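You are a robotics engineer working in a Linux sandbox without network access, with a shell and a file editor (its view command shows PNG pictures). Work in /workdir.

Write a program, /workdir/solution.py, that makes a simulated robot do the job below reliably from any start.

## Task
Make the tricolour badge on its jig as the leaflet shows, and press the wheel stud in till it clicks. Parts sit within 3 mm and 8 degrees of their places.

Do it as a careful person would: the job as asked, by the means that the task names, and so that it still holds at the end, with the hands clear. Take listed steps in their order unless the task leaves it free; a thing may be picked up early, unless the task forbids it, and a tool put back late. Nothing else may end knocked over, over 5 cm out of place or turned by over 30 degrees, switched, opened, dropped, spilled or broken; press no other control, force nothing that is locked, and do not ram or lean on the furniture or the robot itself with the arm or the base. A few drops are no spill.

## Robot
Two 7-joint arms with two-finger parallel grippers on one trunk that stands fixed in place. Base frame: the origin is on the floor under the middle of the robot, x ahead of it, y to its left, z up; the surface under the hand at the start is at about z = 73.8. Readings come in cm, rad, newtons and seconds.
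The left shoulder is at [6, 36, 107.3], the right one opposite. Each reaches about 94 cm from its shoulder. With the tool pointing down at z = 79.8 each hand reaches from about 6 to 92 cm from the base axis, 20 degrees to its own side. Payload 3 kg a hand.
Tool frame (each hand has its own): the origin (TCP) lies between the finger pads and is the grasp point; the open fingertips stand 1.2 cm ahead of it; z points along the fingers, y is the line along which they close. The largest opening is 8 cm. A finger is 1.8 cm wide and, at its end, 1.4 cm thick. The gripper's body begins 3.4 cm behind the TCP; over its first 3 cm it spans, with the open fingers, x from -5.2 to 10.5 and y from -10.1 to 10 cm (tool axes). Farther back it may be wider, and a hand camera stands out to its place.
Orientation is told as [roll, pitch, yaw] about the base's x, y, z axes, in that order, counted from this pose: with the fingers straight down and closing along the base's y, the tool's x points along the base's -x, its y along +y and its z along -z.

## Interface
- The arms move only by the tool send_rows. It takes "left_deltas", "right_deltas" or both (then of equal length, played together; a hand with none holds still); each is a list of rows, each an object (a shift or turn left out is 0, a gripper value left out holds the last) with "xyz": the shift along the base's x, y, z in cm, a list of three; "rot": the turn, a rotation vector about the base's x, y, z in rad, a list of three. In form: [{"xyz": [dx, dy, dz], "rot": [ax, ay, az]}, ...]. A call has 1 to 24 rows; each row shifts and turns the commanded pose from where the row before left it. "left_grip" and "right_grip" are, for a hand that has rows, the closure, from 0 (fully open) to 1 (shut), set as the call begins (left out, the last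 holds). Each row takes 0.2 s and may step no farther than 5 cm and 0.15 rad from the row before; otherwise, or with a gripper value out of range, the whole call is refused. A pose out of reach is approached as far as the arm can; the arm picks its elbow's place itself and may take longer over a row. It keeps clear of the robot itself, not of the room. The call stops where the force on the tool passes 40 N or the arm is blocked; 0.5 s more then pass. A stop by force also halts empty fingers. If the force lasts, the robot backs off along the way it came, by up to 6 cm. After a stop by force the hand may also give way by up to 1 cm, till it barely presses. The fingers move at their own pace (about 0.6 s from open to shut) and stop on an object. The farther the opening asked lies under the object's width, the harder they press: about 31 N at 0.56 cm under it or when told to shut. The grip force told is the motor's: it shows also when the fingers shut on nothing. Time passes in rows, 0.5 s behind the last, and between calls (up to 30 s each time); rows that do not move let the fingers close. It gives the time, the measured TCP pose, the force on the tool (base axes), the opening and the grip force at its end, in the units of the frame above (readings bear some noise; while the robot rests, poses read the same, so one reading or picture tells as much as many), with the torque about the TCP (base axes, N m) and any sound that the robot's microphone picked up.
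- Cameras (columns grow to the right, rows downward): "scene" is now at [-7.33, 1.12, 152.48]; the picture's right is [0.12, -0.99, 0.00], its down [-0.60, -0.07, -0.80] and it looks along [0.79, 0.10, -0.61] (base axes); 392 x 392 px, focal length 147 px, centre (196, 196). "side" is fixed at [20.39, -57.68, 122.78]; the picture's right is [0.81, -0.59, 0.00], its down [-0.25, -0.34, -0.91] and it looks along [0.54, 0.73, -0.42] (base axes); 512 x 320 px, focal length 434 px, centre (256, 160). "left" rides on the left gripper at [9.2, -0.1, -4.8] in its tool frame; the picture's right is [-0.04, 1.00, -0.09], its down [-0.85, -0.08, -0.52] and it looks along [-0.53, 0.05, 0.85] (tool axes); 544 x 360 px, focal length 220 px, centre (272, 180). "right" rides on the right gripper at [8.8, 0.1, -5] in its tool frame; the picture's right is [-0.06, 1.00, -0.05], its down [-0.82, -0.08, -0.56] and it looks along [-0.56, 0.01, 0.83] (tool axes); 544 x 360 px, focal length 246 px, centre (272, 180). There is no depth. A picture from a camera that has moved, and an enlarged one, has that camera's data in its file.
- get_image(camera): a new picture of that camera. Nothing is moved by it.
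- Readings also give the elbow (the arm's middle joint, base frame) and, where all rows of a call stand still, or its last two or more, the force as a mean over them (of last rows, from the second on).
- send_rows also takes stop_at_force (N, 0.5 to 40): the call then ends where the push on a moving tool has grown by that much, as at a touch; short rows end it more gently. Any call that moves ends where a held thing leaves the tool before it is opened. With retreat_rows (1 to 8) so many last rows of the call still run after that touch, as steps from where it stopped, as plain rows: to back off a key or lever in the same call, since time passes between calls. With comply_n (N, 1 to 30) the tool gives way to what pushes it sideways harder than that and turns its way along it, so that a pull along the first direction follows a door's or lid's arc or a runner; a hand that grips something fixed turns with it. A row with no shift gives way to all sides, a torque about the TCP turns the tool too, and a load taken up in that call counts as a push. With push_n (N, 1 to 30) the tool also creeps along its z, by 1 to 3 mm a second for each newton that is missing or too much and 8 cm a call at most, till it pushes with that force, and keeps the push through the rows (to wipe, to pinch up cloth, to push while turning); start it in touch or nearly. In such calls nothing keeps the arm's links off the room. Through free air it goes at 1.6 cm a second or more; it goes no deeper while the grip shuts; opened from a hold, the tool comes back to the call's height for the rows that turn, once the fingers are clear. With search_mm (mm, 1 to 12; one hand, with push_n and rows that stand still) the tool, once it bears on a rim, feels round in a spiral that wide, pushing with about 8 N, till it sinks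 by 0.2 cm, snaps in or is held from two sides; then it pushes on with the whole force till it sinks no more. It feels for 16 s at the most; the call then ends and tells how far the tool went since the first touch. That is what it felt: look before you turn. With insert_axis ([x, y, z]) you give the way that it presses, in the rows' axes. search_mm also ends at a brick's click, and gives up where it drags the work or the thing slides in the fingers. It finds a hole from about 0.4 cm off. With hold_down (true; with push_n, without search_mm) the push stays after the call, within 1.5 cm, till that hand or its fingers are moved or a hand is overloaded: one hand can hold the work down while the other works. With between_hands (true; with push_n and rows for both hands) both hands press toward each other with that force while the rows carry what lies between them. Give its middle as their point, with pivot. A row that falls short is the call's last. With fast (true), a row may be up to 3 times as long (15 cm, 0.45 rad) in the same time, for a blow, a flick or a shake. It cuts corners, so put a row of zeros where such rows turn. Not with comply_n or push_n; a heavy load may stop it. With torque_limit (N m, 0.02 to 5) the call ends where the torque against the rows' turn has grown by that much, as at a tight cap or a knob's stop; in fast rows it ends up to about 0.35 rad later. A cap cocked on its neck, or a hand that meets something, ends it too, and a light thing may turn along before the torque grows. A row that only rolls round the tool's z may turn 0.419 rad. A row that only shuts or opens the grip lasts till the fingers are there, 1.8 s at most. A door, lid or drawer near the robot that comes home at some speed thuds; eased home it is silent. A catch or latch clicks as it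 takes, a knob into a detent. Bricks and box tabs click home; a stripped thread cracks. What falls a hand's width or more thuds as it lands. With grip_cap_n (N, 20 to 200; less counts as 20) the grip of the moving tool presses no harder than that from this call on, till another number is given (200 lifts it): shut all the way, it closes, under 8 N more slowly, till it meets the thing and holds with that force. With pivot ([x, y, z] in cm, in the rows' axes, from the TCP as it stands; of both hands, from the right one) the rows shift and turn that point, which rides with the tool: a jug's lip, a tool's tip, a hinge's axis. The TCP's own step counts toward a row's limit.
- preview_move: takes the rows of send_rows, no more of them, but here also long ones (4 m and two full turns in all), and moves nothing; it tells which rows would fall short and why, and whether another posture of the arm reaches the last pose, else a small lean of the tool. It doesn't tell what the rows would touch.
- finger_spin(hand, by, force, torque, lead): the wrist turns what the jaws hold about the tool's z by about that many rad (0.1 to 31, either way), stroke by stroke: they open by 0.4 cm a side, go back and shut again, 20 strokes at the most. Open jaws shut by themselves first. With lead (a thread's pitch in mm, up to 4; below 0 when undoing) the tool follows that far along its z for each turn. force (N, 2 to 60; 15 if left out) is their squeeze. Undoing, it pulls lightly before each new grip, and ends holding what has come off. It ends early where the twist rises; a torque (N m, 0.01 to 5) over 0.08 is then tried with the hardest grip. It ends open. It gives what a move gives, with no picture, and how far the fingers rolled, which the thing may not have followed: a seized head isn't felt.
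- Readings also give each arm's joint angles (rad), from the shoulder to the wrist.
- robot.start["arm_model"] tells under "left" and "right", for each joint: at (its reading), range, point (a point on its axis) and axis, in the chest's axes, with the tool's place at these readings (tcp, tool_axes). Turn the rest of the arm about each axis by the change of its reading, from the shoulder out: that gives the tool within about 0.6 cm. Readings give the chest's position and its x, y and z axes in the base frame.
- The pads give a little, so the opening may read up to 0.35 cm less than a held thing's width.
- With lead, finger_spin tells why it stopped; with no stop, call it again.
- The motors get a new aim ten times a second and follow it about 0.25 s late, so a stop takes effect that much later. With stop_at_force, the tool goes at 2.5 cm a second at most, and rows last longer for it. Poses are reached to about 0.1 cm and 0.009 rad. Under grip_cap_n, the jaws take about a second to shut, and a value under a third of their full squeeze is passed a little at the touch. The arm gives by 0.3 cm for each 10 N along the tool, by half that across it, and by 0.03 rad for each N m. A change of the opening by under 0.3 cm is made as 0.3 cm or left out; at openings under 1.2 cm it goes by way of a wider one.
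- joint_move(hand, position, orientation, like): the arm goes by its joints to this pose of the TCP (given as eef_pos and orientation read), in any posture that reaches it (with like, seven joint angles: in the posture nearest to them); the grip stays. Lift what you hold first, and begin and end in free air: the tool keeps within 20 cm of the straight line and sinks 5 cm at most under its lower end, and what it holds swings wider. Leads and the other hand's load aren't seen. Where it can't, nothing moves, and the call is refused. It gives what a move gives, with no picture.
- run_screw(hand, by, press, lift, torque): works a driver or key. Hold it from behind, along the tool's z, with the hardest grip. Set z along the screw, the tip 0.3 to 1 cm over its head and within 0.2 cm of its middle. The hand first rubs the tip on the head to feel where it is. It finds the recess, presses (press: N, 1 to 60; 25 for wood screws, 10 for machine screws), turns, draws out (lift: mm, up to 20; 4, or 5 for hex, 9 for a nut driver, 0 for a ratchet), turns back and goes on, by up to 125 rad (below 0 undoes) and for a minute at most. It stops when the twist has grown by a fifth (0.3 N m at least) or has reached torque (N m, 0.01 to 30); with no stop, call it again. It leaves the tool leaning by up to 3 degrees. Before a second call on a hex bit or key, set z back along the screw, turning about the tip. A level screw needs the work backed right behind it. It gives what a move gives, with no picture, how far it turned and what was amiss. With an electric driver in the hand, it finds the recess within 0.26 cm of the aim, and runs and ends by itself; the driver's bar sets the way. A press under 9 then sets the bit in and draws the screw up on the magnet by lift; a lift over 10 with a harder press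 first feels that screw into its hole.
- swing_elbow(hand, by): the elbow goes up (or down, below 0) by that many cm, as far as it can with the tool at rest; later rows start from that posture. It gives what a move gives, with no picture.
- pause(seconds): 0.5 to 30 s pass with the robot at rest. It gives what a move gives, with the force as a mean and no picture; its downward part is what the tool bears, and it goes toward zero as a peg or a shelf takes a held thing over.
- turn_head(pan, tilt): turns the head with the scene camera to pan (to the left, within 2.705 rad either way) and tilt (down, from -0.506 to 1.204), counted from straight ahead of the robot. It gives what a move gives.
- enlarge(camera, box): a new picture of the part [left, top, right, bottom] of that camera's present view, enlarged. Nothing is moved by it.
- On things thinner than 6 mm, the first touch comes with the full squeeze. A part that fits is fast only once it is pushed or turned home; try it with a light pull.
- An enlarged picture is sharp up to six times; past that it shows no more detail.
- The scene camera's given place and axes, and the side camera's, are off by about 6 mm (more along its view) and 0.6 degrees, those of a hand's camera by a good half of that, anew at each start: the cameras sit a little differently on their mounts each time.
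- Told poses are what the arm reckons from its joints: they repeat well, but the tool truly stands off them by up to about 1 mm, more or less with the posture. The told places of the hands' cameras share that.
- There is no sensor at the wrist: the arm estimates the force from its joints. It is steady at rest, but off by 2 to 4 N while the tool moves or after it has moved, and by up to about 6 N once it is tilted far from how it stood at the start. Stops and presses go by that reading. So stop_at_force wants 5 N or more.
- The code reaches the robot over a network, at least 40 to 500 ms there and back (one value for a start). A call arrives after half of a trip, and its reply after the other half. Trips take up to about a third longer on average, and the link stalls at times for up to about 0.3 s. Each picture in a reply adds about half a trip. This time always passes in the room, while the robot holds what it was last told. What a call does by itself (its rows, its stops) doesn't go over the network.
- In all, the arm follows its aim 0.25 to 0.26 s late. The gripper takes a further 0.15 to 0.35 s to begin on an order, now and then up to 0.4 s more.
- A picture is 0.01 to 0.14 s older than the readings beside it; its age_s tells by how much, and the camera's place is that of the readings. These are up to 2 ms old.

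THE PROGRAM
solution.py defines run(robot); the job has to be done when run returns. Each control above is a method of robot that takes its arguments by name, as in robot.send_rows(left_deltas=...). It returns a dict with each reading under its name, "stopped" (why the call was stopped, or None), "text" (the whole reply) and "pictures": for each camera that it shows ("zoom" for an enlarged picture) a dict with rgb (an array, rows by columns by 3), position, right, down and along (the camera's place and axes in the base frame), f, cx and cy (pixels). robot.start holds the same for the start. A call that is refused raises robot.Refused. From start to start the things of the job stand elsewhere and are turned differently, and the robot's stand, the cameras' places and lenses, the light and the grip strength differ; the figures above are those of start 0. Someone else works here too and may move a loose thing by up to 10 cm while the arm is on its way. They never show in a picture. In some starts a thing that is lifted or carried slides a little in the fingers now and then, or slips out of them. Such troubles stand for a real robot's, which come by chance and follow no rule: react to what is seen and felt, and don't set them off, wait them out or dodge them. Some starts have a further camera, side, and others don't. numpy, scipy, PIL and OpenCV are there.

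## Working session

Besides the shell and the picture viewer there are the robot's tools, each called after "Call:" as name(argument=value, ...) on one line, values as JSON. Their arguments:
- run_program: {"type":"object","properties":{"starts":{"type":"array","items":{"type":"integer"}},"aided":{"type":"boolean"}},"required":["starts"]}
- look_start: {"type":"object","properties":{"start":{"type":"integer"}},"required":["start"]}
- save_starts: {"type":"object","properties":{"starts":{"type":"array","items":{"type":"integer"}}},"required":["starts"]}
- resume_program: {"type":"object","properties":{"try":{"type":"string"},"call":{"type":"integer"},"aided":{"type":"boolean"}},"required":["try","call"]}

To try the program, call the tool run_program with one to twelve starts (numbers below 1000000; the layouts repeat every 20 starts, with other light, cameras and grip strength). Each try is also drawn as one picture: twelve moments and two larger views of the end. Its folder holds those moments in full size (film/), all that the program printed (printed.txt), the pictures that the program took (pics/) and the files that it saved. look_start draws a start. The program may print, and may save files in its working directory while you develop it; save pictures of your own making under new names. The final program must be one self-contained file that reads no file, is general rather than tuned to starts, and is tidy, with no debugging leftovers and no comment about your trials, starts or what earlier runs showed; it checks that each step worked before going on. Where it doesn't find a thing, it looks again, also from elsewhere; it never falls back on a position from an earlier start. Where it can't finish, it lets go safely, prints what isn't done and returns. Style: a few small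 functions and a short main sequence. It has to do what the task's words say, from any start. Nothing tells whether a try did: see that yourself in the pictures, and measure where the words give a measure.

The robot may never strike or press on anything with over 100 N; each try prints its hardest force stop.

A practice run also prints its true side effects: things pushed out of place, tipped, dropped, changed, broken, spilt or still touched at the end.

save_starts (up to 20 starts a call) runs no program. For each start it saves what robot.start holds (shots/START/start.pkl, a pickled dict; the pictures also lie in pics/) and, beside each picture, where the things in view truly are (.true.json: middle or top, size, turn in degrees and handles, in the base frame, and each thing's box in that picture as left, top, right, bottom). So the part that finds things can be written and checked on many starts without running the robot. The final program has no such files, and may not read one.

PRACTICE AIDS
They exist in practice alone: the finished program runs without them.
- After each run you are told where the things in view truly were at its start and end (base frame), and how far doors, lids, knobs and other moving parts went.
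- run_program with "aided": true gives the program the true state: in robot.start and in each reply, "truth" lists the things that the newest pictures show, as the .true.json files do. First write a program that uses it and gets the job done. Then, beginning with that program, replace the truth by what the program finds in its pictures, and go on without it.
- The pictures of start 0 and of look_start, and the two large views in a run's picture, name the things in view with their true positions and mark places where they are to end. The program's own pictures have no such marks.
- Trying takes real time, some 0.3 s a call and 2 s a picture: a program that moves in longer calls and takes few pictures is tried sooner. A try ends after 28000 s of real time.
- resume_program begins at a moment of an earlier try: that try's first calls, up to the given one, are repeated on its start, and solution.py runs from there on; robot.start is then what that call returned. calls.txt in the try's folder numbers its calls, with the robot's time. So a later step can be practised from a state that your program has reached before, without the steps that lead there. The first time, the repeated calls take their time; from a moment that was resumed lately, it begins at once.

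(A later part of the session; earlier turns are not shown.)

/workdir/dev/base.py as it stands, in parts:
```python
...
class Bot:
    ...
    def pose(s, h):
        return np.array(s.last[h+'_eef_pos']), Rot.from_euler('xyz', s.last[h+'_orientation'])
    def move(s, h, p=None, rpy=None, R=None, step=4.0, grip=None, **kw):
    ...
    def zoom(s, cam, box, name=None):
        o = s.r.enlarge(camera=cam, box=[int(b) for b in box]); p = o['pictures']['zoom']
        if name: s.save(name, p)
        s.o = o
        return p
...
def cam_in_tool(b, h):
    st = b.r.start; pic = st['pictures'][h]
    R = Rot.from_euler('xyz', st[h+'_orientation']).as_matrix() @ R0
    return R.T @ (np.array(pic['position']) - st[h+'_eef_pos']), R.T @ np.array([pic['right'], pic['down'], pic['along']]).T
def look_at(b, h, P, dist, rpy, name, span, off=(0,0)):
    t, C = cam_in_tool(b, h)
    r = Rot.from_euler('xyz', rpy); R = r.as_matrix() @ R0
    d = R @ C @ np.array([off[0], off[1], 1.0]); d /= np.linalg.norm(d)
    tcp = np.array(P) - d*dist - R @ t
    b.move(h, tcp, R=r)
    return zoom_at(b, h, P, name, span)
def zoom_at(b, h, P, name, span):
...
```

```bash
cd /workdir && for f in base.py io_.py mont.py ortho.py lib.py draw.py d4.py e3.py; do echo "#### $f"; cat dev/$f; done
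```

```text
#### base.py
import numpy as np, json
from scipy.spatial.transform import Rotation as Rot
from PIL import Image
R0 = np.diag([-1.0, 1.0, -1.0])
class Bot:
    def __init__(s, robot):
        s.r = robot; s.last = robot.start; s.n = 0
    def pose(s, h):
        return np.array(s.last[h+'_eef_pos']), Rot.from_euler('xyz', s.last[h+'_orientation'])
    def move(s, h, p=None, rpy=None, R=None, step=4.0, grip=None, **kw):
        p0, r0 = s.pose(h)
        p = p0 if p is None else np.array(p, float)
        r = R if R is not None else (r0 if rpy is None else Rot.from_euler('xyz', rpy))
        rv = (r*r0.inv()).as_rotvec()
        n = int(max(1, np.ceil(np.linalg.norm(p-p0)/step), np.ceil(np.linalg.norm(rv)/0.14)))
        row = {'xyz': ((p-p0)/n).tolist(), 'rot': (rv/n).tolist()}
        while n > 0:
            k = min(n, 24); n -= k
            a = {h+'_deltas': [row]*k}
            if grip is not None: a[h+'_grip'] = grip
            s.last = s.r.send_rows(**a, **kw)
            if s.last['stopped']:
                print('stopped', s.last['stopped']); break
        return s.last
    def save(s, name, pic):
        Image.fromarray(pic['rgb']).save(name+'.png')
        json.dump({k: (np.asarray(v).tolist()) for k, v in pic.items() if k != 'rgb'}, open(name+'.json', 'w'))
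    def img(s, cam, name=None):
        o = s.r.get_image(camera=cam); p = o['pictures'][cam]
        if name: s.save(name, p)
        s.o = o
        return p
    def zoom(s, cam, box, name=None):
        o = s.r.enlarge(camera=cam, box=[int(b) for b in box]); p = o['pictures']['zoom']
        if name: s.save(name, p)
        s.o = o
        return p
def proj(pic, P):
    d = np.asarray(P, float) - np.array(pic['position'])
    z = d @ np.array(pic['along'])
    return np.stack([pic['cx'] + pic['f']*(d @ np.array(pic['right']))/z, pic['cy'] + pic['f']*(d @ np.array(pic['down']))/z], -1)
def cam_in_tool(b, h):
    st = b.r.start; pic = st['pictures'][h]
    R = Rot.from_euler('xyz', st[h+'_orientation']).as_matrix() @ R0
    return R.T @ (np.array(pic['position']) - st[h+'_eef_pos']), R.T @ np.array([pic['right'], pic['down'], pic['along']]).T
def look_at(b, h, P, dist, rpy, name, span, off=(0,0)):
    t, C = cam_in_tool(b, h)
    r = Rot.from_euler('xyz', rpy); R = r.as_matrix() @ R0
    d = R @ C @ np.array([off[0], off[1], 1.0]); d /= np.linalg.norm(d)
    tcp = np.array(P) - d*dist - R @ t
    b.move(h, tcp, R=r)
    return zoom_at(b, h, P, name, span)
def zoom_at(b, h, P, name, span):
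    t, C = cam_in_tool(b, h)
    p, r = b.pose(h); R = r.as_matrix() @ R0
    pic = dict(b.r.start['pictures'][h]); pic['position'] = p + R @ t; pic['right'], pic['down'], pic['along'] = (R @ C).T
    u = proj(pic, P); z = (np.array(P) - pic['position']) @ pic['along']
    hh = min(179, max(30, span/2/z*pic['f'])); w = hh*544/360
    u[0] = np.clip(u[0], w, 544-w); u[1] = np.clip(u[1], hh, 360-hh)
    return b.zoom(h, [u[0]-w, u[1]-hh, u[0]+w, u[1]+hh], name)
#### io_.py
import json, numpy as np
from PIL import Image
def load(n):
    n = n[:-4] if n.endswith('.png') else n
    p = {k: (np.array(v) if isinstance(v, list) else v) for k, v in json.load(open(n+'.json')).items()}
    p['rgb'] = np.array(Image.open(n+'.png').convert('RGB')); return p
#### mont.py
import sys
from PIL import Image
# usage: mont.py out cols scale rot files...
out, cols, sc, rot = sys.argv[1], int(sys.argv[2]), float(sys.argv[3]), int(sys.argv[4])
ims = [Image.open(f).convert('RGB') for f in sys.argv[5:]]
ims = [i.rotate(rot).resize((int(i.width*sc), int(i.height*sc)), Image.LANCZOS) for i in ims]
w = max(i.width for i in ims); h = max(i.height for i in ims)
M = Image.new('RGB', (w*cols, h*((len(ims)+cols-1)//cols)))
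for k, i in enumerate(ims): M.paste(i, (k % cols*w, k//cols*h))
M.save(out)
#### ortho.py
import sys, cv2, numpy as np
sys.path.insert(0, '/workdir/dev')
from io_ import load
from scipy.spatial.transform import Rotation as Rot
from PIL import Image
X = dict(right=[0.358,0.09,0.36,-0.0003,0.0049,-0.0038], left=[0.0855,-0.084,0.46,-0.0009,-0.0019,-0.0054])
def ortho(f, h, c, yaw, wx, wy, s):
    p = load(f); R = np.array([p['right'], p['down'], p['along']]).T; t = p['position'] + R @ X[h][:3]; R = R @ Rot.from_rotvec(X[h][3:]).as_matrix()
    xs = (wx[1] - np.arange(int((wx[1]-wx[0])*s))/s); ys = (wy[1] - np.arange(int((wy[1]-wy[0])*s))/s)
    G = np.stack(np.broadcast_arrays(xs[:, None], ys[None], 0), -1) @ Rot.from_euler('z', yaw, degrees=True).as_matrix().T + c
    q = (G - t) @ R
    u = (q[..., :2]/q[..., 2:]*p['f'] + [p['cx']-.5, p['cy']-.5]).astype('f4')
    im = cv2.remap(p['rgb'], u[..., 0], u[..., 1], cv2.INTER_CUBIC)
    im = (255*(im/255.)**.7).astype('u1'); o = im.copy()
    for x in range(int(np.ceil(wx[0])), int(wx[1])+1):
        r = int((wx[1]-x)*s); cv2.line(o, (0, r), (9999, r), (0, 255, 255), 1); cv2.putText(im, str(x), (2, r), 0, .45, (255, 255, 0))
    for y in range(int(np.ceil(wy[0])), int(wy[1])+1):
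        r = int((wy[1]-y)*s); cv2.line(o, (r, 0), (r, 9999), (0, 255, 255), 1); cv2.putText(im, str(y), (r, 12), 0, .45, (255, 255, 0))
    return cv2.addWeighted(im, .75, o, .25, 0)
def mont(ims, out, cols):
    rows = [ims[i:i+cols] for i in range(0, len(ims), cols)]
    W = max(sum(i.shape[1] for i in r) for r in rows); H = sum(max(i.shape[0] for i in r) for r in rows)
    M = np.zeros((H, W, 3), 'u1'); y = 0
    for r in rows:
        x = 0
        for i in r: M[y:y+i.shape[0], x:x+i.shape[1]] = i; x += i.shape[1]
        y += max(i.shape[0] for i in r)
    Image.fromarray(M).save(out)
if __name__ == '__main__':
    d = 'runs/003_start2/'; e = 'runs/004_start2/'; g = 'runs/002_start2/'
    mont([ortho(e+'cal_right_07', 'right', [70.7,-.5,77.1], -6, (-10.5,10.5), (-7.5,7.5), 40), ortho(g+'rosette_board_z', 'right', [73,-21.3,75.7], -6, (-11,11), (-10,10), 40), ortho(g+'tail_board_z', 'left', [71.7,16.9,75.7], -1, (-11,11), (-8,8), 35),
      ortho(d+'fan_0', 'right', [66.6,-15.8,75.8], -6, (-3,3), (-4,4), 80), ortho(d+'back_0', 'left', [84.1,26.2,75.4], 6, (-4.5,3.5), (-3.5,3.5), 80), ortho(d+'tail_0', 'left', [67,16.8,76], 9, (-5.5,5.5), (-2,2), 70), ortho(d+'large_0', 'right', [62.2,-29.3,76], 0, (-3,3), (-3,3), 80)], '/tmp/a.png', 3)
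#### lib.py
import sys
sys.path.insert(0, '/workdir/dev')
from io_ import load
from ortho import mont
exec(open('/workdir/src/a_geometry.py').read()); exec(open('/workdir/dev/shapes_p.py').read()); exec(open('/workdir/src/c_vision.py').read())
exec(open('/workdir/dev/draw.py').read())
def fit_dims(make, dims, free, groups, reaches=(.12, .08, .06, .04, .03, .03), view_slack=.04, fixed_pose=False):
    """groups: list of [pose, views]. Each view gets its own small 2D shift."""
    from scipy.optimize import least_squares
    dims = dict(dims); d0 = np.array([dims[k] for k in free])
    for reach in reaches:
        sh = make(**dims)
        dP = []
        for k in free:
            V = make(**{**dims, k: dims[k]+1e-4}).vertices
            dP.append((V[sh.edges[:, 0]]*(1-sh.share) + V[sh.edges[:, 1]]*sh.share - sh.points)/1e-4)
        dP = np.array(dP)
        nv = sum(len(g[1]) for g in groups); N = len(free) + 6*len(groups) + 3*nv
        J, E, W = [], [], []; iv = 0
        for gi, (T, views) in enumerate(groups):
            for v in views:
                if not hasattr(v, 'off'): v.off = np.zeros(3)
                idx = visible_edges(sh, T, v); P = sh.points[idx]
                found, ac, w = match_edges(v, apply(T, P)+v.off, sh.tangents[idx] @ T[:3, :3].T, reach)
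                sc = v.scale(apply(T, sh.middle))
                f = lambda T, P, o=0: ((v.project(apply(T, P)+v.off+o)-found)*ac).sum(1)/sc
                e = f(T, P); j = np.zeros((len(e), N))
                for k in range(len(free)): j[:, k] = (f(T, P+1e-4*dP[k][idx])-e)/1e-4
                for k in range(6): j[:, len(free)+6*gi+k] = (f(nudged(T, 1e-4*np.eye(6)[k]), P)-e)/1e-4
                j[:, len(free)+6*len(groups)+3*iv:][:, :3] = j[:, len(free)+6*gi:][:, :3]; iv += 1
                J.append(j); E.append(e); W.append(w)
        J, E, W = map(np.concatenate, (J, E, W))
        offs = np.concatenate([v.off for g in groups for v in g[1]])
        st = np.r_[np.full(len(free), 1/.3**2), np.full(6*len(groups), 1e8 if fixed_pose else 1.), np.full(3*nv, 1/view_slack**2)]
        x0 = np.r_[np.array([dims[k] for k in free])-d0, np.zeros(6*len(groups)), offs]
        x = np.zeros(N)
        for _ in range(12):
            e = E + J@x; w = W/(1+(3*e/reach)**2)/.05**2
            A = J.T@(w[:, None]*J)+np.diag(st)
            x -= np.linalg.solve(A, J.T@(w*e)+st*(x+x0))
        for k, name in enumerate(free): dims[name] += x[k]
        iv = 0
        for gi, g in enumerate(groups):
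            g[0] = nudged(g[0], x[len(free)+6*gi:][:6])
            for v in g[1]: v.off = v.off + x[len(free)+6*len(groups)+3*iv:][:3]; iv += 1
    sd = np.sqrt(np.diag(np.linalg.inv(A)))
    print(', '.join(f'{k}={dims[k]:.3f}' + (f'(±{sd[i]:.2f})' if sd[i] > .02 else '') for i, k in enumerate(free)), '| med', np.median(abs(e)).round(4))
    if len(groups) < nv: print('   offs', [np.round(v.off, 2).tolist() for g in groups for v in g[1]])
    return dims
def defaults(f):
    import inspect
    return {k: p.default for k, p in inspect.signature(f).parameters.items() if p.default is not inspect._empty}
#### draw.py
def overlay(view, items, s=2, crop=True, size=None, gamma=.75):
    im = cv2.resize((255*(view.rgb/255)**gamma).astype('u1'), None, fx=s, fy=s, interpolation=cv2.INTER_CUBIC); U = []
    for k, (sh, T) in enumerate(items):
        idx = visible_edges(sh, T, view)
        u = (view.project(apply(T, sh.points[idx]) + getattr(view, 'off', 0))+.5)*s-.5; U.append(u)
        for p in u: cv2.circle(im, tuple((p*16).round().astype(int).tolist()), 14, [(255, 0, 255), (0, 255, 255), (255, 255, 0)][k % 3], -1, cv2.LINE_AA, 4)
    U = np.concatenate(U) if U else []
    if crop and len(U):
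        a = np.maximum(U.min(0)-25, 0).astype(int); b = (U.max(0)+25).astype(int); im = im[a[1]:b[1], a[0]:b[0]]
    if size:
        k = min(size[0]/im.shape[1], size[1]/im.shape[0]); im = cv2.resize(im, None, fx=k, fy=k, interpolation=cv2.INTER_AREA if k < 1 else cv2.INTER_CUBIC)
    return np.ascontiguousarray(im[::-1, ::-1])
#### d4.py
exec(open('/workdir/dev/lib.py').read())
import pickle
e = 'runs/004_start2/'; d = 'runs/003_start2/'
DOWN = turned(y=np.pi)
def tool(p, rpy): return pose(p, Rotation.from_euler('xyz', rpy).as_rotvec()) @ DOWN
FD = dict(w=0.897, z0=-0.572, c=0.237, cz=0.340, tb=0.949, tg=1.440, li0=0.783, z1=-2.233, li1=1.759, lo1=2.547, w1=1.047)
JD = dict(x0=-15.056, x1=4.743, w=6.766, z1=-0.846, bx0=-3.628, bx1=2.282, bw=2.258, sx0=0.684, sx1=1.468, sw=1.857, ox=-10.275, oy=3.728, oa=0.244, rl=0.393, rw=1.508, rz=0.185, rt=0.772, cx=-11., z0=-3.5, ri=1.1, rc=.12)
st = pickle.load(open('shots/2/start.pkl', 'rb'))
T0 = pose([75.9, -1.015, 77.38], [0, 0, -0.1])
C = pickle.load(open('dev/C2.pkl', 'rb'))
for it in range(3):
  G = []; ks = []
  for h in ('right', 'left'):
    cam = inverse(tool(st[h+'_eef_pos'], st[h+'_orientation'])) @ camera_pose(st['pictures'][h])
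    names = [e+f'cal_{h}_{k:02d}' for k in range(11)] + ([d+f'{n}_{k}' for k in range(4) for n in ('block', 'rest')] + [e+'own_right'] if h == 'right' else [])
    vs = [View(load(n), C[h]) for n in names]
    seen = lambda v, x: v.camera @ inverse(pose(x[:3], x[3:6])) @ inverse(v.camera)
    terms = [(m_jig(**JD), v, lambda x, v=v: seen(v, x) @ nudged(T0, x[6:12]) @ np.diag([1+x[12]]*3+[1])) for v in vs]
    v = View(load(e+'own_'+h), C[h]); T = v.camera @ inverse(C[h]) @ inverse(cam)
    terms += [(m_fingers(**FD), v, lambda x, v=v: seen(v, x) @ T)]*10
    x, sc = fit_edges(terms, [.3]*3+[.01]*3+[1]*3+[.01]*3+[.01], (.25,.2,.15,.15,.15,.15))
    C[h] = C[h] @ pose(x[:3], x[3:6]); ks.append(x[12])
    print(h, step_between(np.eye(4), C[h]).round(4), x[6:].round(4), sc)
    G.append([nudged(T0, x[6:12]), [View(load(n), C[h]) for n in names]])
  JD = {k: v*(1+np.mean(ks)) if k != 'oa' else v for k, v in JD.items()}
  JD = fit_dims(m_jig, JD, [k for k in JD if k not in ('cx', 'ri', 'rc')], G)
pickle.dump(C, open('dev/C2b.pkl', 'wb'))
#### e3.py
def show(b, h, tag=''):
    l = b.last
    print(tag, 't', l['time'], l[h+'_eef_pos'], l[h+'_orientation'], 'F', l[h+'_ft_force'], 'gap', l[h+'_finger_gap'], l[h+'_grasp_force'], l['stopped'])
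def rows(b, h, rs, **kw):
    b.last = b.r.send_rows(**{h+'_deltas': rs}, **kw); return b.last
def grip(b, h, gap, **kw):
    return rows(b, h, [{}], **{h+'_grip': 1-gap/8}, **kw)
def run(robot):
    b = Bot(robot)
    b.move('left', [45, 38, 105])
    J = [71.5, -0.6, 77]
    views = [([0, 0, 0], 22), ([0, -0.5, 0], 22), ([0, 0, 0], 32), ([0, 0, 0.8], 22), ([0, 0, 1.6], 22), ([0, 0.3, 2.4], 24), ([0, 0.5, 3.1], 26), ([0, 0.3, 1.6], 22), ([0, 0, 0], 22), ([0, 0.2, -0.7], 22), ([0, 0.3, -1.3], 22)]
    for h, sg in (('right', 1), ('left', -1)):
        for k, (rpy, d) in enumerate(views):
            look_at(b, h, J, d, [rpy[0], rpy[1], rpy[2]*sg], f'cal_{h}_{k:02d}', 18, (0, -0.2))
            print(h, k, b.last[h+'_eef_pos'], b.last[h+'_joint angles'])
        b.move(h, [60, -20*sg, 90], [0, 0, 0])
        b.zoom(h, [0, 0, 544, 360], f'own_{h}')
        show(b, h, 'base')
        if h == 'right':
            for d in ([0.02,0,0],)*5 + ([-0.02,0,0],)*5 + ([0,0.03,0],)*4 + ([0,-0.03,0],)*4 + ([0,0,-0.03],)*4 + ([0,0,-1],[0,0,0],[0,0,1],[0,0,0]):
                rows(b, h, [{'xyz': d}]); show(b, h, str(d))
            print(robot.preview_move(right_deltas=[{'xyz': [30, 0, -10]}]))
            print(robot.preview_move(right_deltas=[{'xyz': [3, 0, -10]}]))
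        b.move(h, [45, -38*sg, 105], [0, 0, 0])
    def pick(h, P, yaw, opening, name):
        o = 'left' if h == 'right' else 'right'; sg = 1 if h == 'right' else -1
        P = np.array(P)
        b.move(h, P + [0, 0, 6], [0, 0, yaw], grip=1-opening/8)
        b.move(h, P, [0, 0, yaw], step=1.5); show(b, h, name+' at')
        zoom_at(b, h, P, name+'_open', 8)
        grip(b, h, 0, grip_cap_n=20); show(b, h, name+' shut')
        rows(b, h, [{}]*3); show(b, h, name+' shut')
        zoom_at(b, h, P, name+'_shut', 8)
        b.move(h, P + [0, 0, 8], [0, 0, yaw], step=2); show(b, h, name+' up')
        Q = np.array([52, -8*sg, 105])
        b.move(h, Q, [0, 0, 1.57*sg]); show(b, h, name+' shown')
        zoom_at(b, h, Q + [0, 0, -.8], name+'_held', 8)
        look_at(b, o, Q + [0, 0, -.8], 24, [0, -1.0, -1.57*sg], name+'_side', 5.5 if name != 'tail' else 9)
        b.move(h, Q, [0, -0.6, 1.57*sg])
        zoom_at(b, o, Q + [0, 0, -.6], name+'_under1', 7)
        b.move(h, Q, [0, -1.3, 1.57*sg])
        zoom_at(b, o, Q + [0, 0, 0], name+'_under2', 8 if name != 'tail' else 12)
        b.move(h, Q, [0, 0, 1.57*sg])
        b.move(h, Q, [0, 0, 0])
        zoom_at(b, o, Q + [0, 0, -.8], name+'_side2', 5.5 if name != 'tail' else 9)
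        b.move(o, [45, 38*sg, 105], [0, 0, 0])
        b.move(h, P + [0, 0, 8], [0, 0, yaw])
        b.move(h, P + [0, 0, 1], [0, 0, yaw], step=2)
        b.move(h, P, [0, 0, yaw], step=.5, stop_at_force=8); show(b, h, name+' down')
        grip(b, h, opening); show(b, h, name+' open')
        b.move(h, P + [0, 0, 10], [0, 0, yaw])
    pick('right', [66.6, -15.8, 76.95], np.radians(84), 5, 'fan')
    pick('right', [62.2, -29.3, 76.4], 0, 7.5, 'large')
    pick('right', [73.9, -26.2, 76.9], 0, 5.5, 'small')
    b.move('right', [45, -38, 105], [0, 0, 0])
    pick('left', [67.0, 16.8, 76.6], np.radians(9), 3.5, 'tail')
    pick('left', [84.1, 26.2, 75.7], np.radians(6), 7.5, 'back')
```

View /workdir/start0/pics/000_side.png

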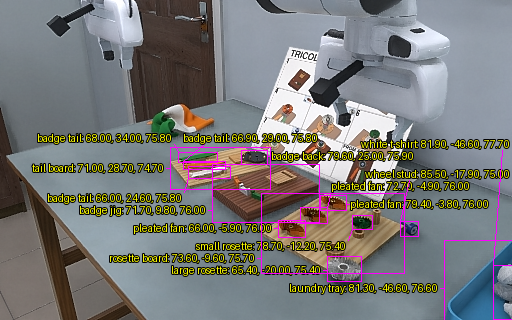

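```bash
cd /workdir && ls runs/002_start2 runs/003_start2 runs/004_start2 shots/0 shots/0/pics && python dev/mont.py /tmp/a.png 3 1 180 runs/002_start2/*.png && cat shots/0/pics/*scene.true.json | head -c 3500
```

```text
runs/002_start2:
badge_back.json
badge_back.png
badge_back_z.json
badge_back_z.png
badge_jig.json
badge_jig.png
badge_jig_z.json
badge_jig_z.png
calls.txt
film
film.png
leaf_00.json
leaf_00.png
leaf_01.json
leaf_01.png
leaf_10.json
leaf_10.png
leaf_11.json
leaf_11.png
leaf_20.json
leaf_20.png
leaf_21.json
leaf_21.png
leaf_all.json
leaf_all.png
leaf_r.json
leaf_r.png
leaf_scene.json
leaf_scene.png
pics
printed.txt
rosette_board.json
rosette_board.png
rosette_board_z.json
rosette_board_z.png
scene.json
scene.png
solution.py
tail_board.json
tail_board.png
tail_board_z.json
tail_board_z.png

runs/003_start2:
back_0.json
back_0.png
back_1.json
back_1.png
back_2.json
back_2.png
block_0.json
block_0.png
block_1.json
block_1.png
block_2.json
block_2.png
block_3.json
block_3.png
calls.txt
eye_0.json
eye_0.png
eye_1.json
eye_1.png
eye_2.json
eye_2.png
fan_0.json
fan_0.png
fan_1.json
fan_1.png
fan_2.json
fan_2.png
fan_3.json
fan_3.png
film
film.png
fing_0.json
fing_0.png
fing_0w.json
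fing_0w.png
fing_1.json
fing_1.png
fing_1w.json
fing_1w.png
fing_2.json
fing_2.png
fing_2w.json
fing_2w.png
fing_own.json
fing_own.png
holder_0.json
holder_0.png
holder_1.json
holder_1.png
holder_2.json
holder_2.png
holder_3.json
holder_3.png
large_0.json
large_0.png
large_1.json
large_1.png
large_2.json
large_2.png
large_3.json
large_3.png
leaf_00.json
leaf_00.png
leaf_01.json
leaf_01.png
leaf_02.json
leaf_02.png
leaf_10.json
leaf_10.png
leaf_11.json
leaf_11.png
leaf_12.json
leaf_12.png
leaf_20.json
leaf_20.png
leaf_21.json
leaf_21.png
leaf_22.json
leaf_22.png
leaf_r.json
leaf_r.png
pics
printed.txt
rest_0.json
rest_0.png
rest_1.json
rest_1.png
rest_2.json
rest_2.png
rest_3.json
rest_3.png
small_0.json
small_0.png
small_1.json
small_1.png
small_2.json
small_2.png
small_3.json
small_3.png
solution.py
stud_0.json
stud_0.png
stud_1.json
stud_1.png
stud_2.json
stud_2.png
stud_3.json
stud_3.png
tail_0.json
tail_0.png
tail_1.json
tail_1.png
tail_2.json
tail_2.png

runs/004_start2:
back_held.json
back_held.png
back_open.json
back_open.png
back_shut.json
back_shut.png
back_side.json
back_side.png
back_side2.json
back_side2.png
back_under1.json
back_under1.png
back_under2.json
back_under2.png
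cal_left_00.json
cal_left_00.png
cal_left_01.json
cal_left_01.png
cal_left_02.json
cal_left_02.png
cal_left_03.json
cal_left_03.png
cal_left_04.json
cal_left_04.png
cal_left_05.json
cal_left_05.png
cal_left_06.json
cal_left_06.png
cal_left_07.json
cal_left_07.png
cal_left_08.json
cal_left_08.png
cal_left_09.json
cal_left_09.png
cal_left_10.json
cal_left_10.png
cal_right_00.json
cal_right_00.png
cal_right_01.json
cal_right_01.png
cal_right_02.json
cal_right_02.png
cal_right_03.json
cal_right_03.png
cal_right_04.json
cal_right_04.png
cal_right_05.json
cal_right_05.png
cal_right_06.json
cal_right_06.png
cal_right_07.json
cal_right_07.png
cal_right_08.json
cal_right_08.png
cal_right_09.json
cal_right_09.png
cal_right_10.json
cal_right_10.png
calls.txt
fan_held.json
fan_held.png
fan_open.json
fan_open.png
fan_shut.json
fan_shut.png
fan_side.json
fan_side.png
fan_side2.json
fan_side2.png
fan_under1.json
fan_under1.png
fan_under2.json
fan_under2.png
film
film.png
large_held.json
large_held.png
large_open.json
large_open.png
large_shut.json
large_shut.png
large_side.json
large_side.png
large_side2.json
large_side2.png
large_under1.json
large_under1.png
large_under2.json
large_under2.png
own_left.json
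own_left.png
own_right.json
own_right.png
pics
printed.txt
small_held.json
small_held.png
small_open.json
small_open.png
small_shut.json
small_shut.png
small_side.json
small_side.png
small_side2.json
small_side2.png
small_under1.json
small_under1.png
small_under2.json
small_under2.png
solution.py
tail_held.json
tail_held.png
tail_open.json
tail_open.png
tail_shut.json
tail_shut.png
tail_side.json
tail_side.png
tail_side2.json
tail_side2.png
tail_under1.json
tail_under1.png
tail_under2.json
tail_under2.png

shots/0:
pics
start.pkl

shots/0/pics:
000_left.json
000_left.png
000_left.true.json
000_right.json
000_right.png
000_right.true.json
000_scene.json
000_scene.png
000_scene.true.json
000_side.json
000_side.png
000_side.true.json
{"time_s": 0.0, "things": [{"name": "badge back", "centre": [79.6, 25.0, 75.9], "size": [5.4, 6.7, 1.9], "yaw": -149.0, "tilt": 4, "foot_top_z": [74.6, 77.1], "box": [175, 202, 184, 208]}, {"name": "badge tail", "centre": [66.9, 29.0, 75.8], "size": [2.0, 10.5, 0.3], "yaw": -111.0, "tilt": 0, "foot_top_z": [75.6, 75.9]}, {"name": "badge tail", "centre": [66.0, 24.6, 75.8], "size": [2.0, 10.5, 0.3], "yaw": -99.0, "tilt": 0, "foot_top_z": [75.6, 75.9]}, {"name": "badge tail", "centre": [68.0, 34.0, 75.8], "size": [2.0, 10.5, 0.3], "yaw": -100.0, "tilt": 0, "foot_top_z": [75.6, 75.9]}, {"name": "pleated fan", "centre": [66.0, -5.9, 76.0], "size": [6.8, 3.2, 0.7], "yaw": -81.0, "tilt": 0, "foot_top_z": [75.6, 76.3]}, {"name": "pleated fan", "centre": [72.7, -4.9, 76.0], "size": [6.8, 3.2, 0.7], "yaw": -81.0, "tilt": 0, "foot_top_z": [75.6, 76.3]}, {"name": "pleated fan", "centre": [79.4, -3.8, 76.0], "size": [6.8, 3.2, 0.7], "yaw": -81.0, "tilt": 0, "foot_top_z": [75.6, 76.3]}, {"name": "large rosette", "centre": [65.4, -20.0, 75.4], "size": [5.6,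 5.6, 1.2], "yaw": 54.0, "tilt": 0, "foot_top_z": [74.7, 76.0], "box": [236, 220, 245, 227]}, {"name": "small rosette", "centre": [78.7, -12.2, 75.4], "size": [3.8, 3.8, 1.2], "yaw": -122.0, "tilt": 0, "foot_top_z": [74.7, 76.0]}, {"name": "wheel stud", "centre": [85.5, -17.9, 75.0], "size": [2.4, 2.4, 3.4], "yaw": -17.0, "tilt": 90, "foot_top_z": [73.8, 76.2]}, {"name": "rosette board", "centre": [73.6, -9.6, 75.7], "size": [19.0, 21.5, 3.7], "yaw": -81.0, "tilt": 0, "foot_top_z": [73.8, 77.5], "box": [210, 204, 239, 227]}, {"name": "white t-shirt", "centre": [81.9, -46.6, 77.7], "corners": [[71.1, -47.2, 74.7], [78.7, -56.6, 75.3], [91.1, -42.6, 74.9], [83.8, -36.8, 78.1]], "top_z": 86.6, "own_corners": [[81.3, -40.4, 74.4], [82.3, -46.7, 74.4], [72.8, -51.4, 74.3], [89.2, -41.1, 74.3]], "lies_open": 0.19, "neck": [82.3, -55.7, 74.6], "box": [260, 197, 289, 221]}, {"name": "laundry tray", "centre": [81.3, -46.6, 76.6], "size": [22.0, 28.0, 5.5], "yaw": -85.0, "tilt": 0, "foot_top_z": [73.8, 79.3], "box": [254, 195, 299, 227]}, {"name": "badge jig", "centre": [71.7, 9.8, 76.0], "size": [13.6, 20.0, 4.3], "yaw": -90.0, "tilt": 0, "foot_top_z": [73.8, 78.1], "box": [186, 204, 208, 226]}, {"name": "tail board", "centre": [71.0, 28.7, 74.7], "size": [15.0, 21.5, 1.8], "yaw": -99.0, "tilt": 0, "foot_top_z": [73.8, 75.6], "box": [157, 203, 187, 227]}]}
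```

```bash
cd /workdir && r=runs/002_start2; s=runs/004_start2; t=runs/003_start2; python dev/mont.py /tmp/a.png 3 1 180 $r/badge_jig_z.png $r/rosette_board_z.png $r/tail_board_z.png $t/back_1.png $t/stud_1.png $t/fan_1.png $s/fan_held.png $s/large_held.png $s/tail_held.png; python dev/mont.py /tmp/b.png 2 1.3 0 $r/leaf_scene.png $r/scene.png
```

```text
(no output)
```

View /tmp/a.png

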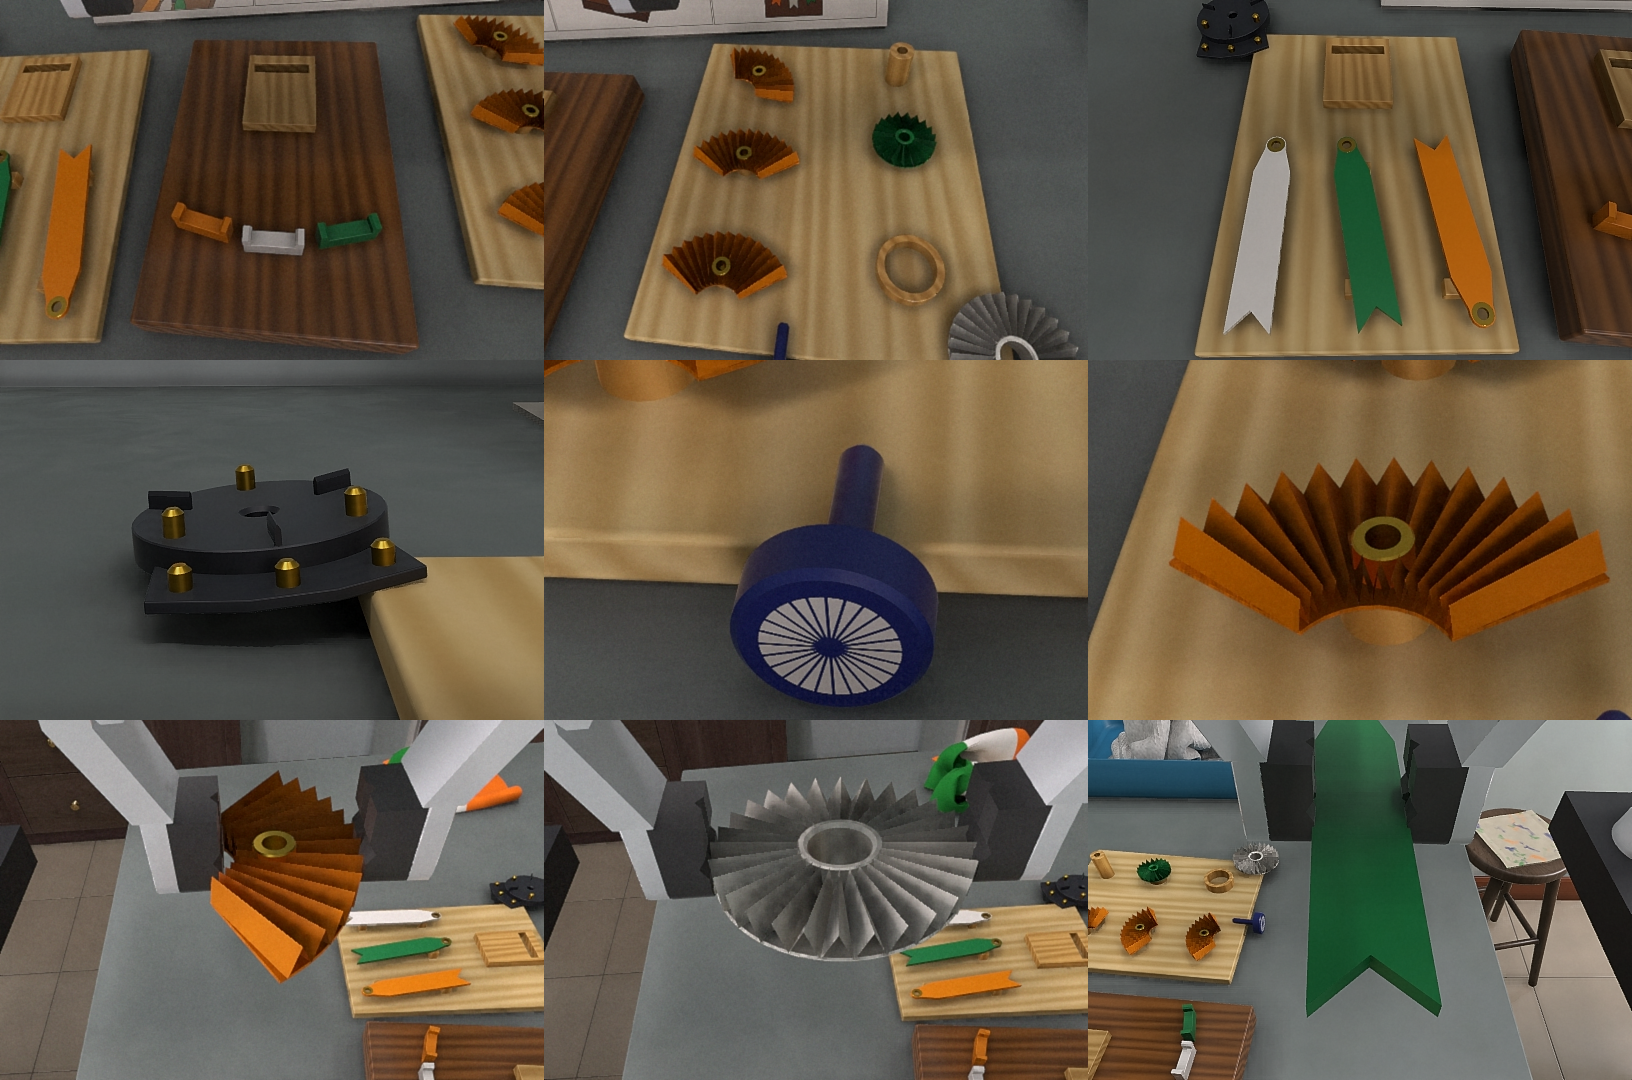

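View /tmp/b.png

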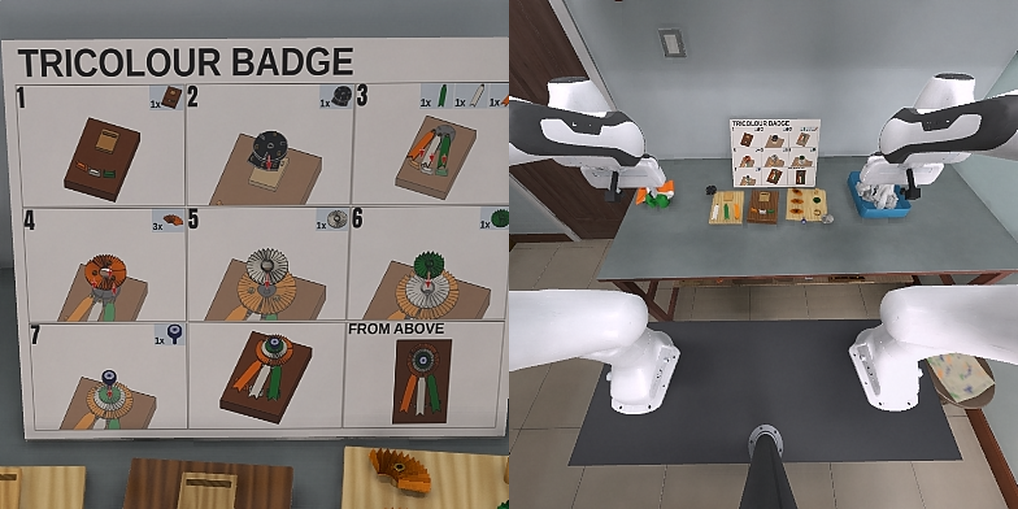

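```bash
cd /workdir && cat > dev/e4.py <<'EOF'
def run(robot):
    b = Bot(robot)
    truth = robot.start['truth']
    json.dump(dict(truth=truth, cam={h: [np.asarray(a).tolist() for a in cam_in_tool(b, h)] for h in ('left', 'right')}), open('truth.json', 'w'))
    jig = np.array([t for t in truth if t['name'] == 'badge jig'][0]['centre'])
    b.move('right', [45, -38, 108], [0, 0, 0])
    rng = np.random.default_rng(int(robot.start['pictures']['left']['f']*1000))
    for h, sg, names in (('left', 1, ('badge back', 'badge tail')), ('right', -1, ('pleated fan', 'large rosette', 'small rosette', 'wheel stud'))):
        b.move(h, [55, 18*sg, 108], [0, 0, 0])
        b.zoom(h, [0, 0, 544, 360], f'wide_{h}')
        zoom_at(b, h, b.pose(h)[0], f'fingers_{h}', 8)
        zoom_at(b, h, jig, f'jig_{h}', 24)
        for k, t in enumerate(truth):
            if t['name'] in names:
                zoom_at(b, h, t['centre'], f'far_{k:02d}', 1.3*np.linalg.norm(t['size'])+1)
        for k, t in enumerate(truth):
            if t['name'] in names:
                look_at(b, h, t['centre'], 17, [0, -0.15, -sg*rng.uniform(-.7, 1.6)], f'near_{k:02d}', 1.2*np.linalg.norm(t['size'])+.5)
        b.move(h, [45, 38*sg, 108], [0, 0, 0])
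EOF
cat dev/base.py dev/e4.py > solution.py
```

```text
(no output)
```

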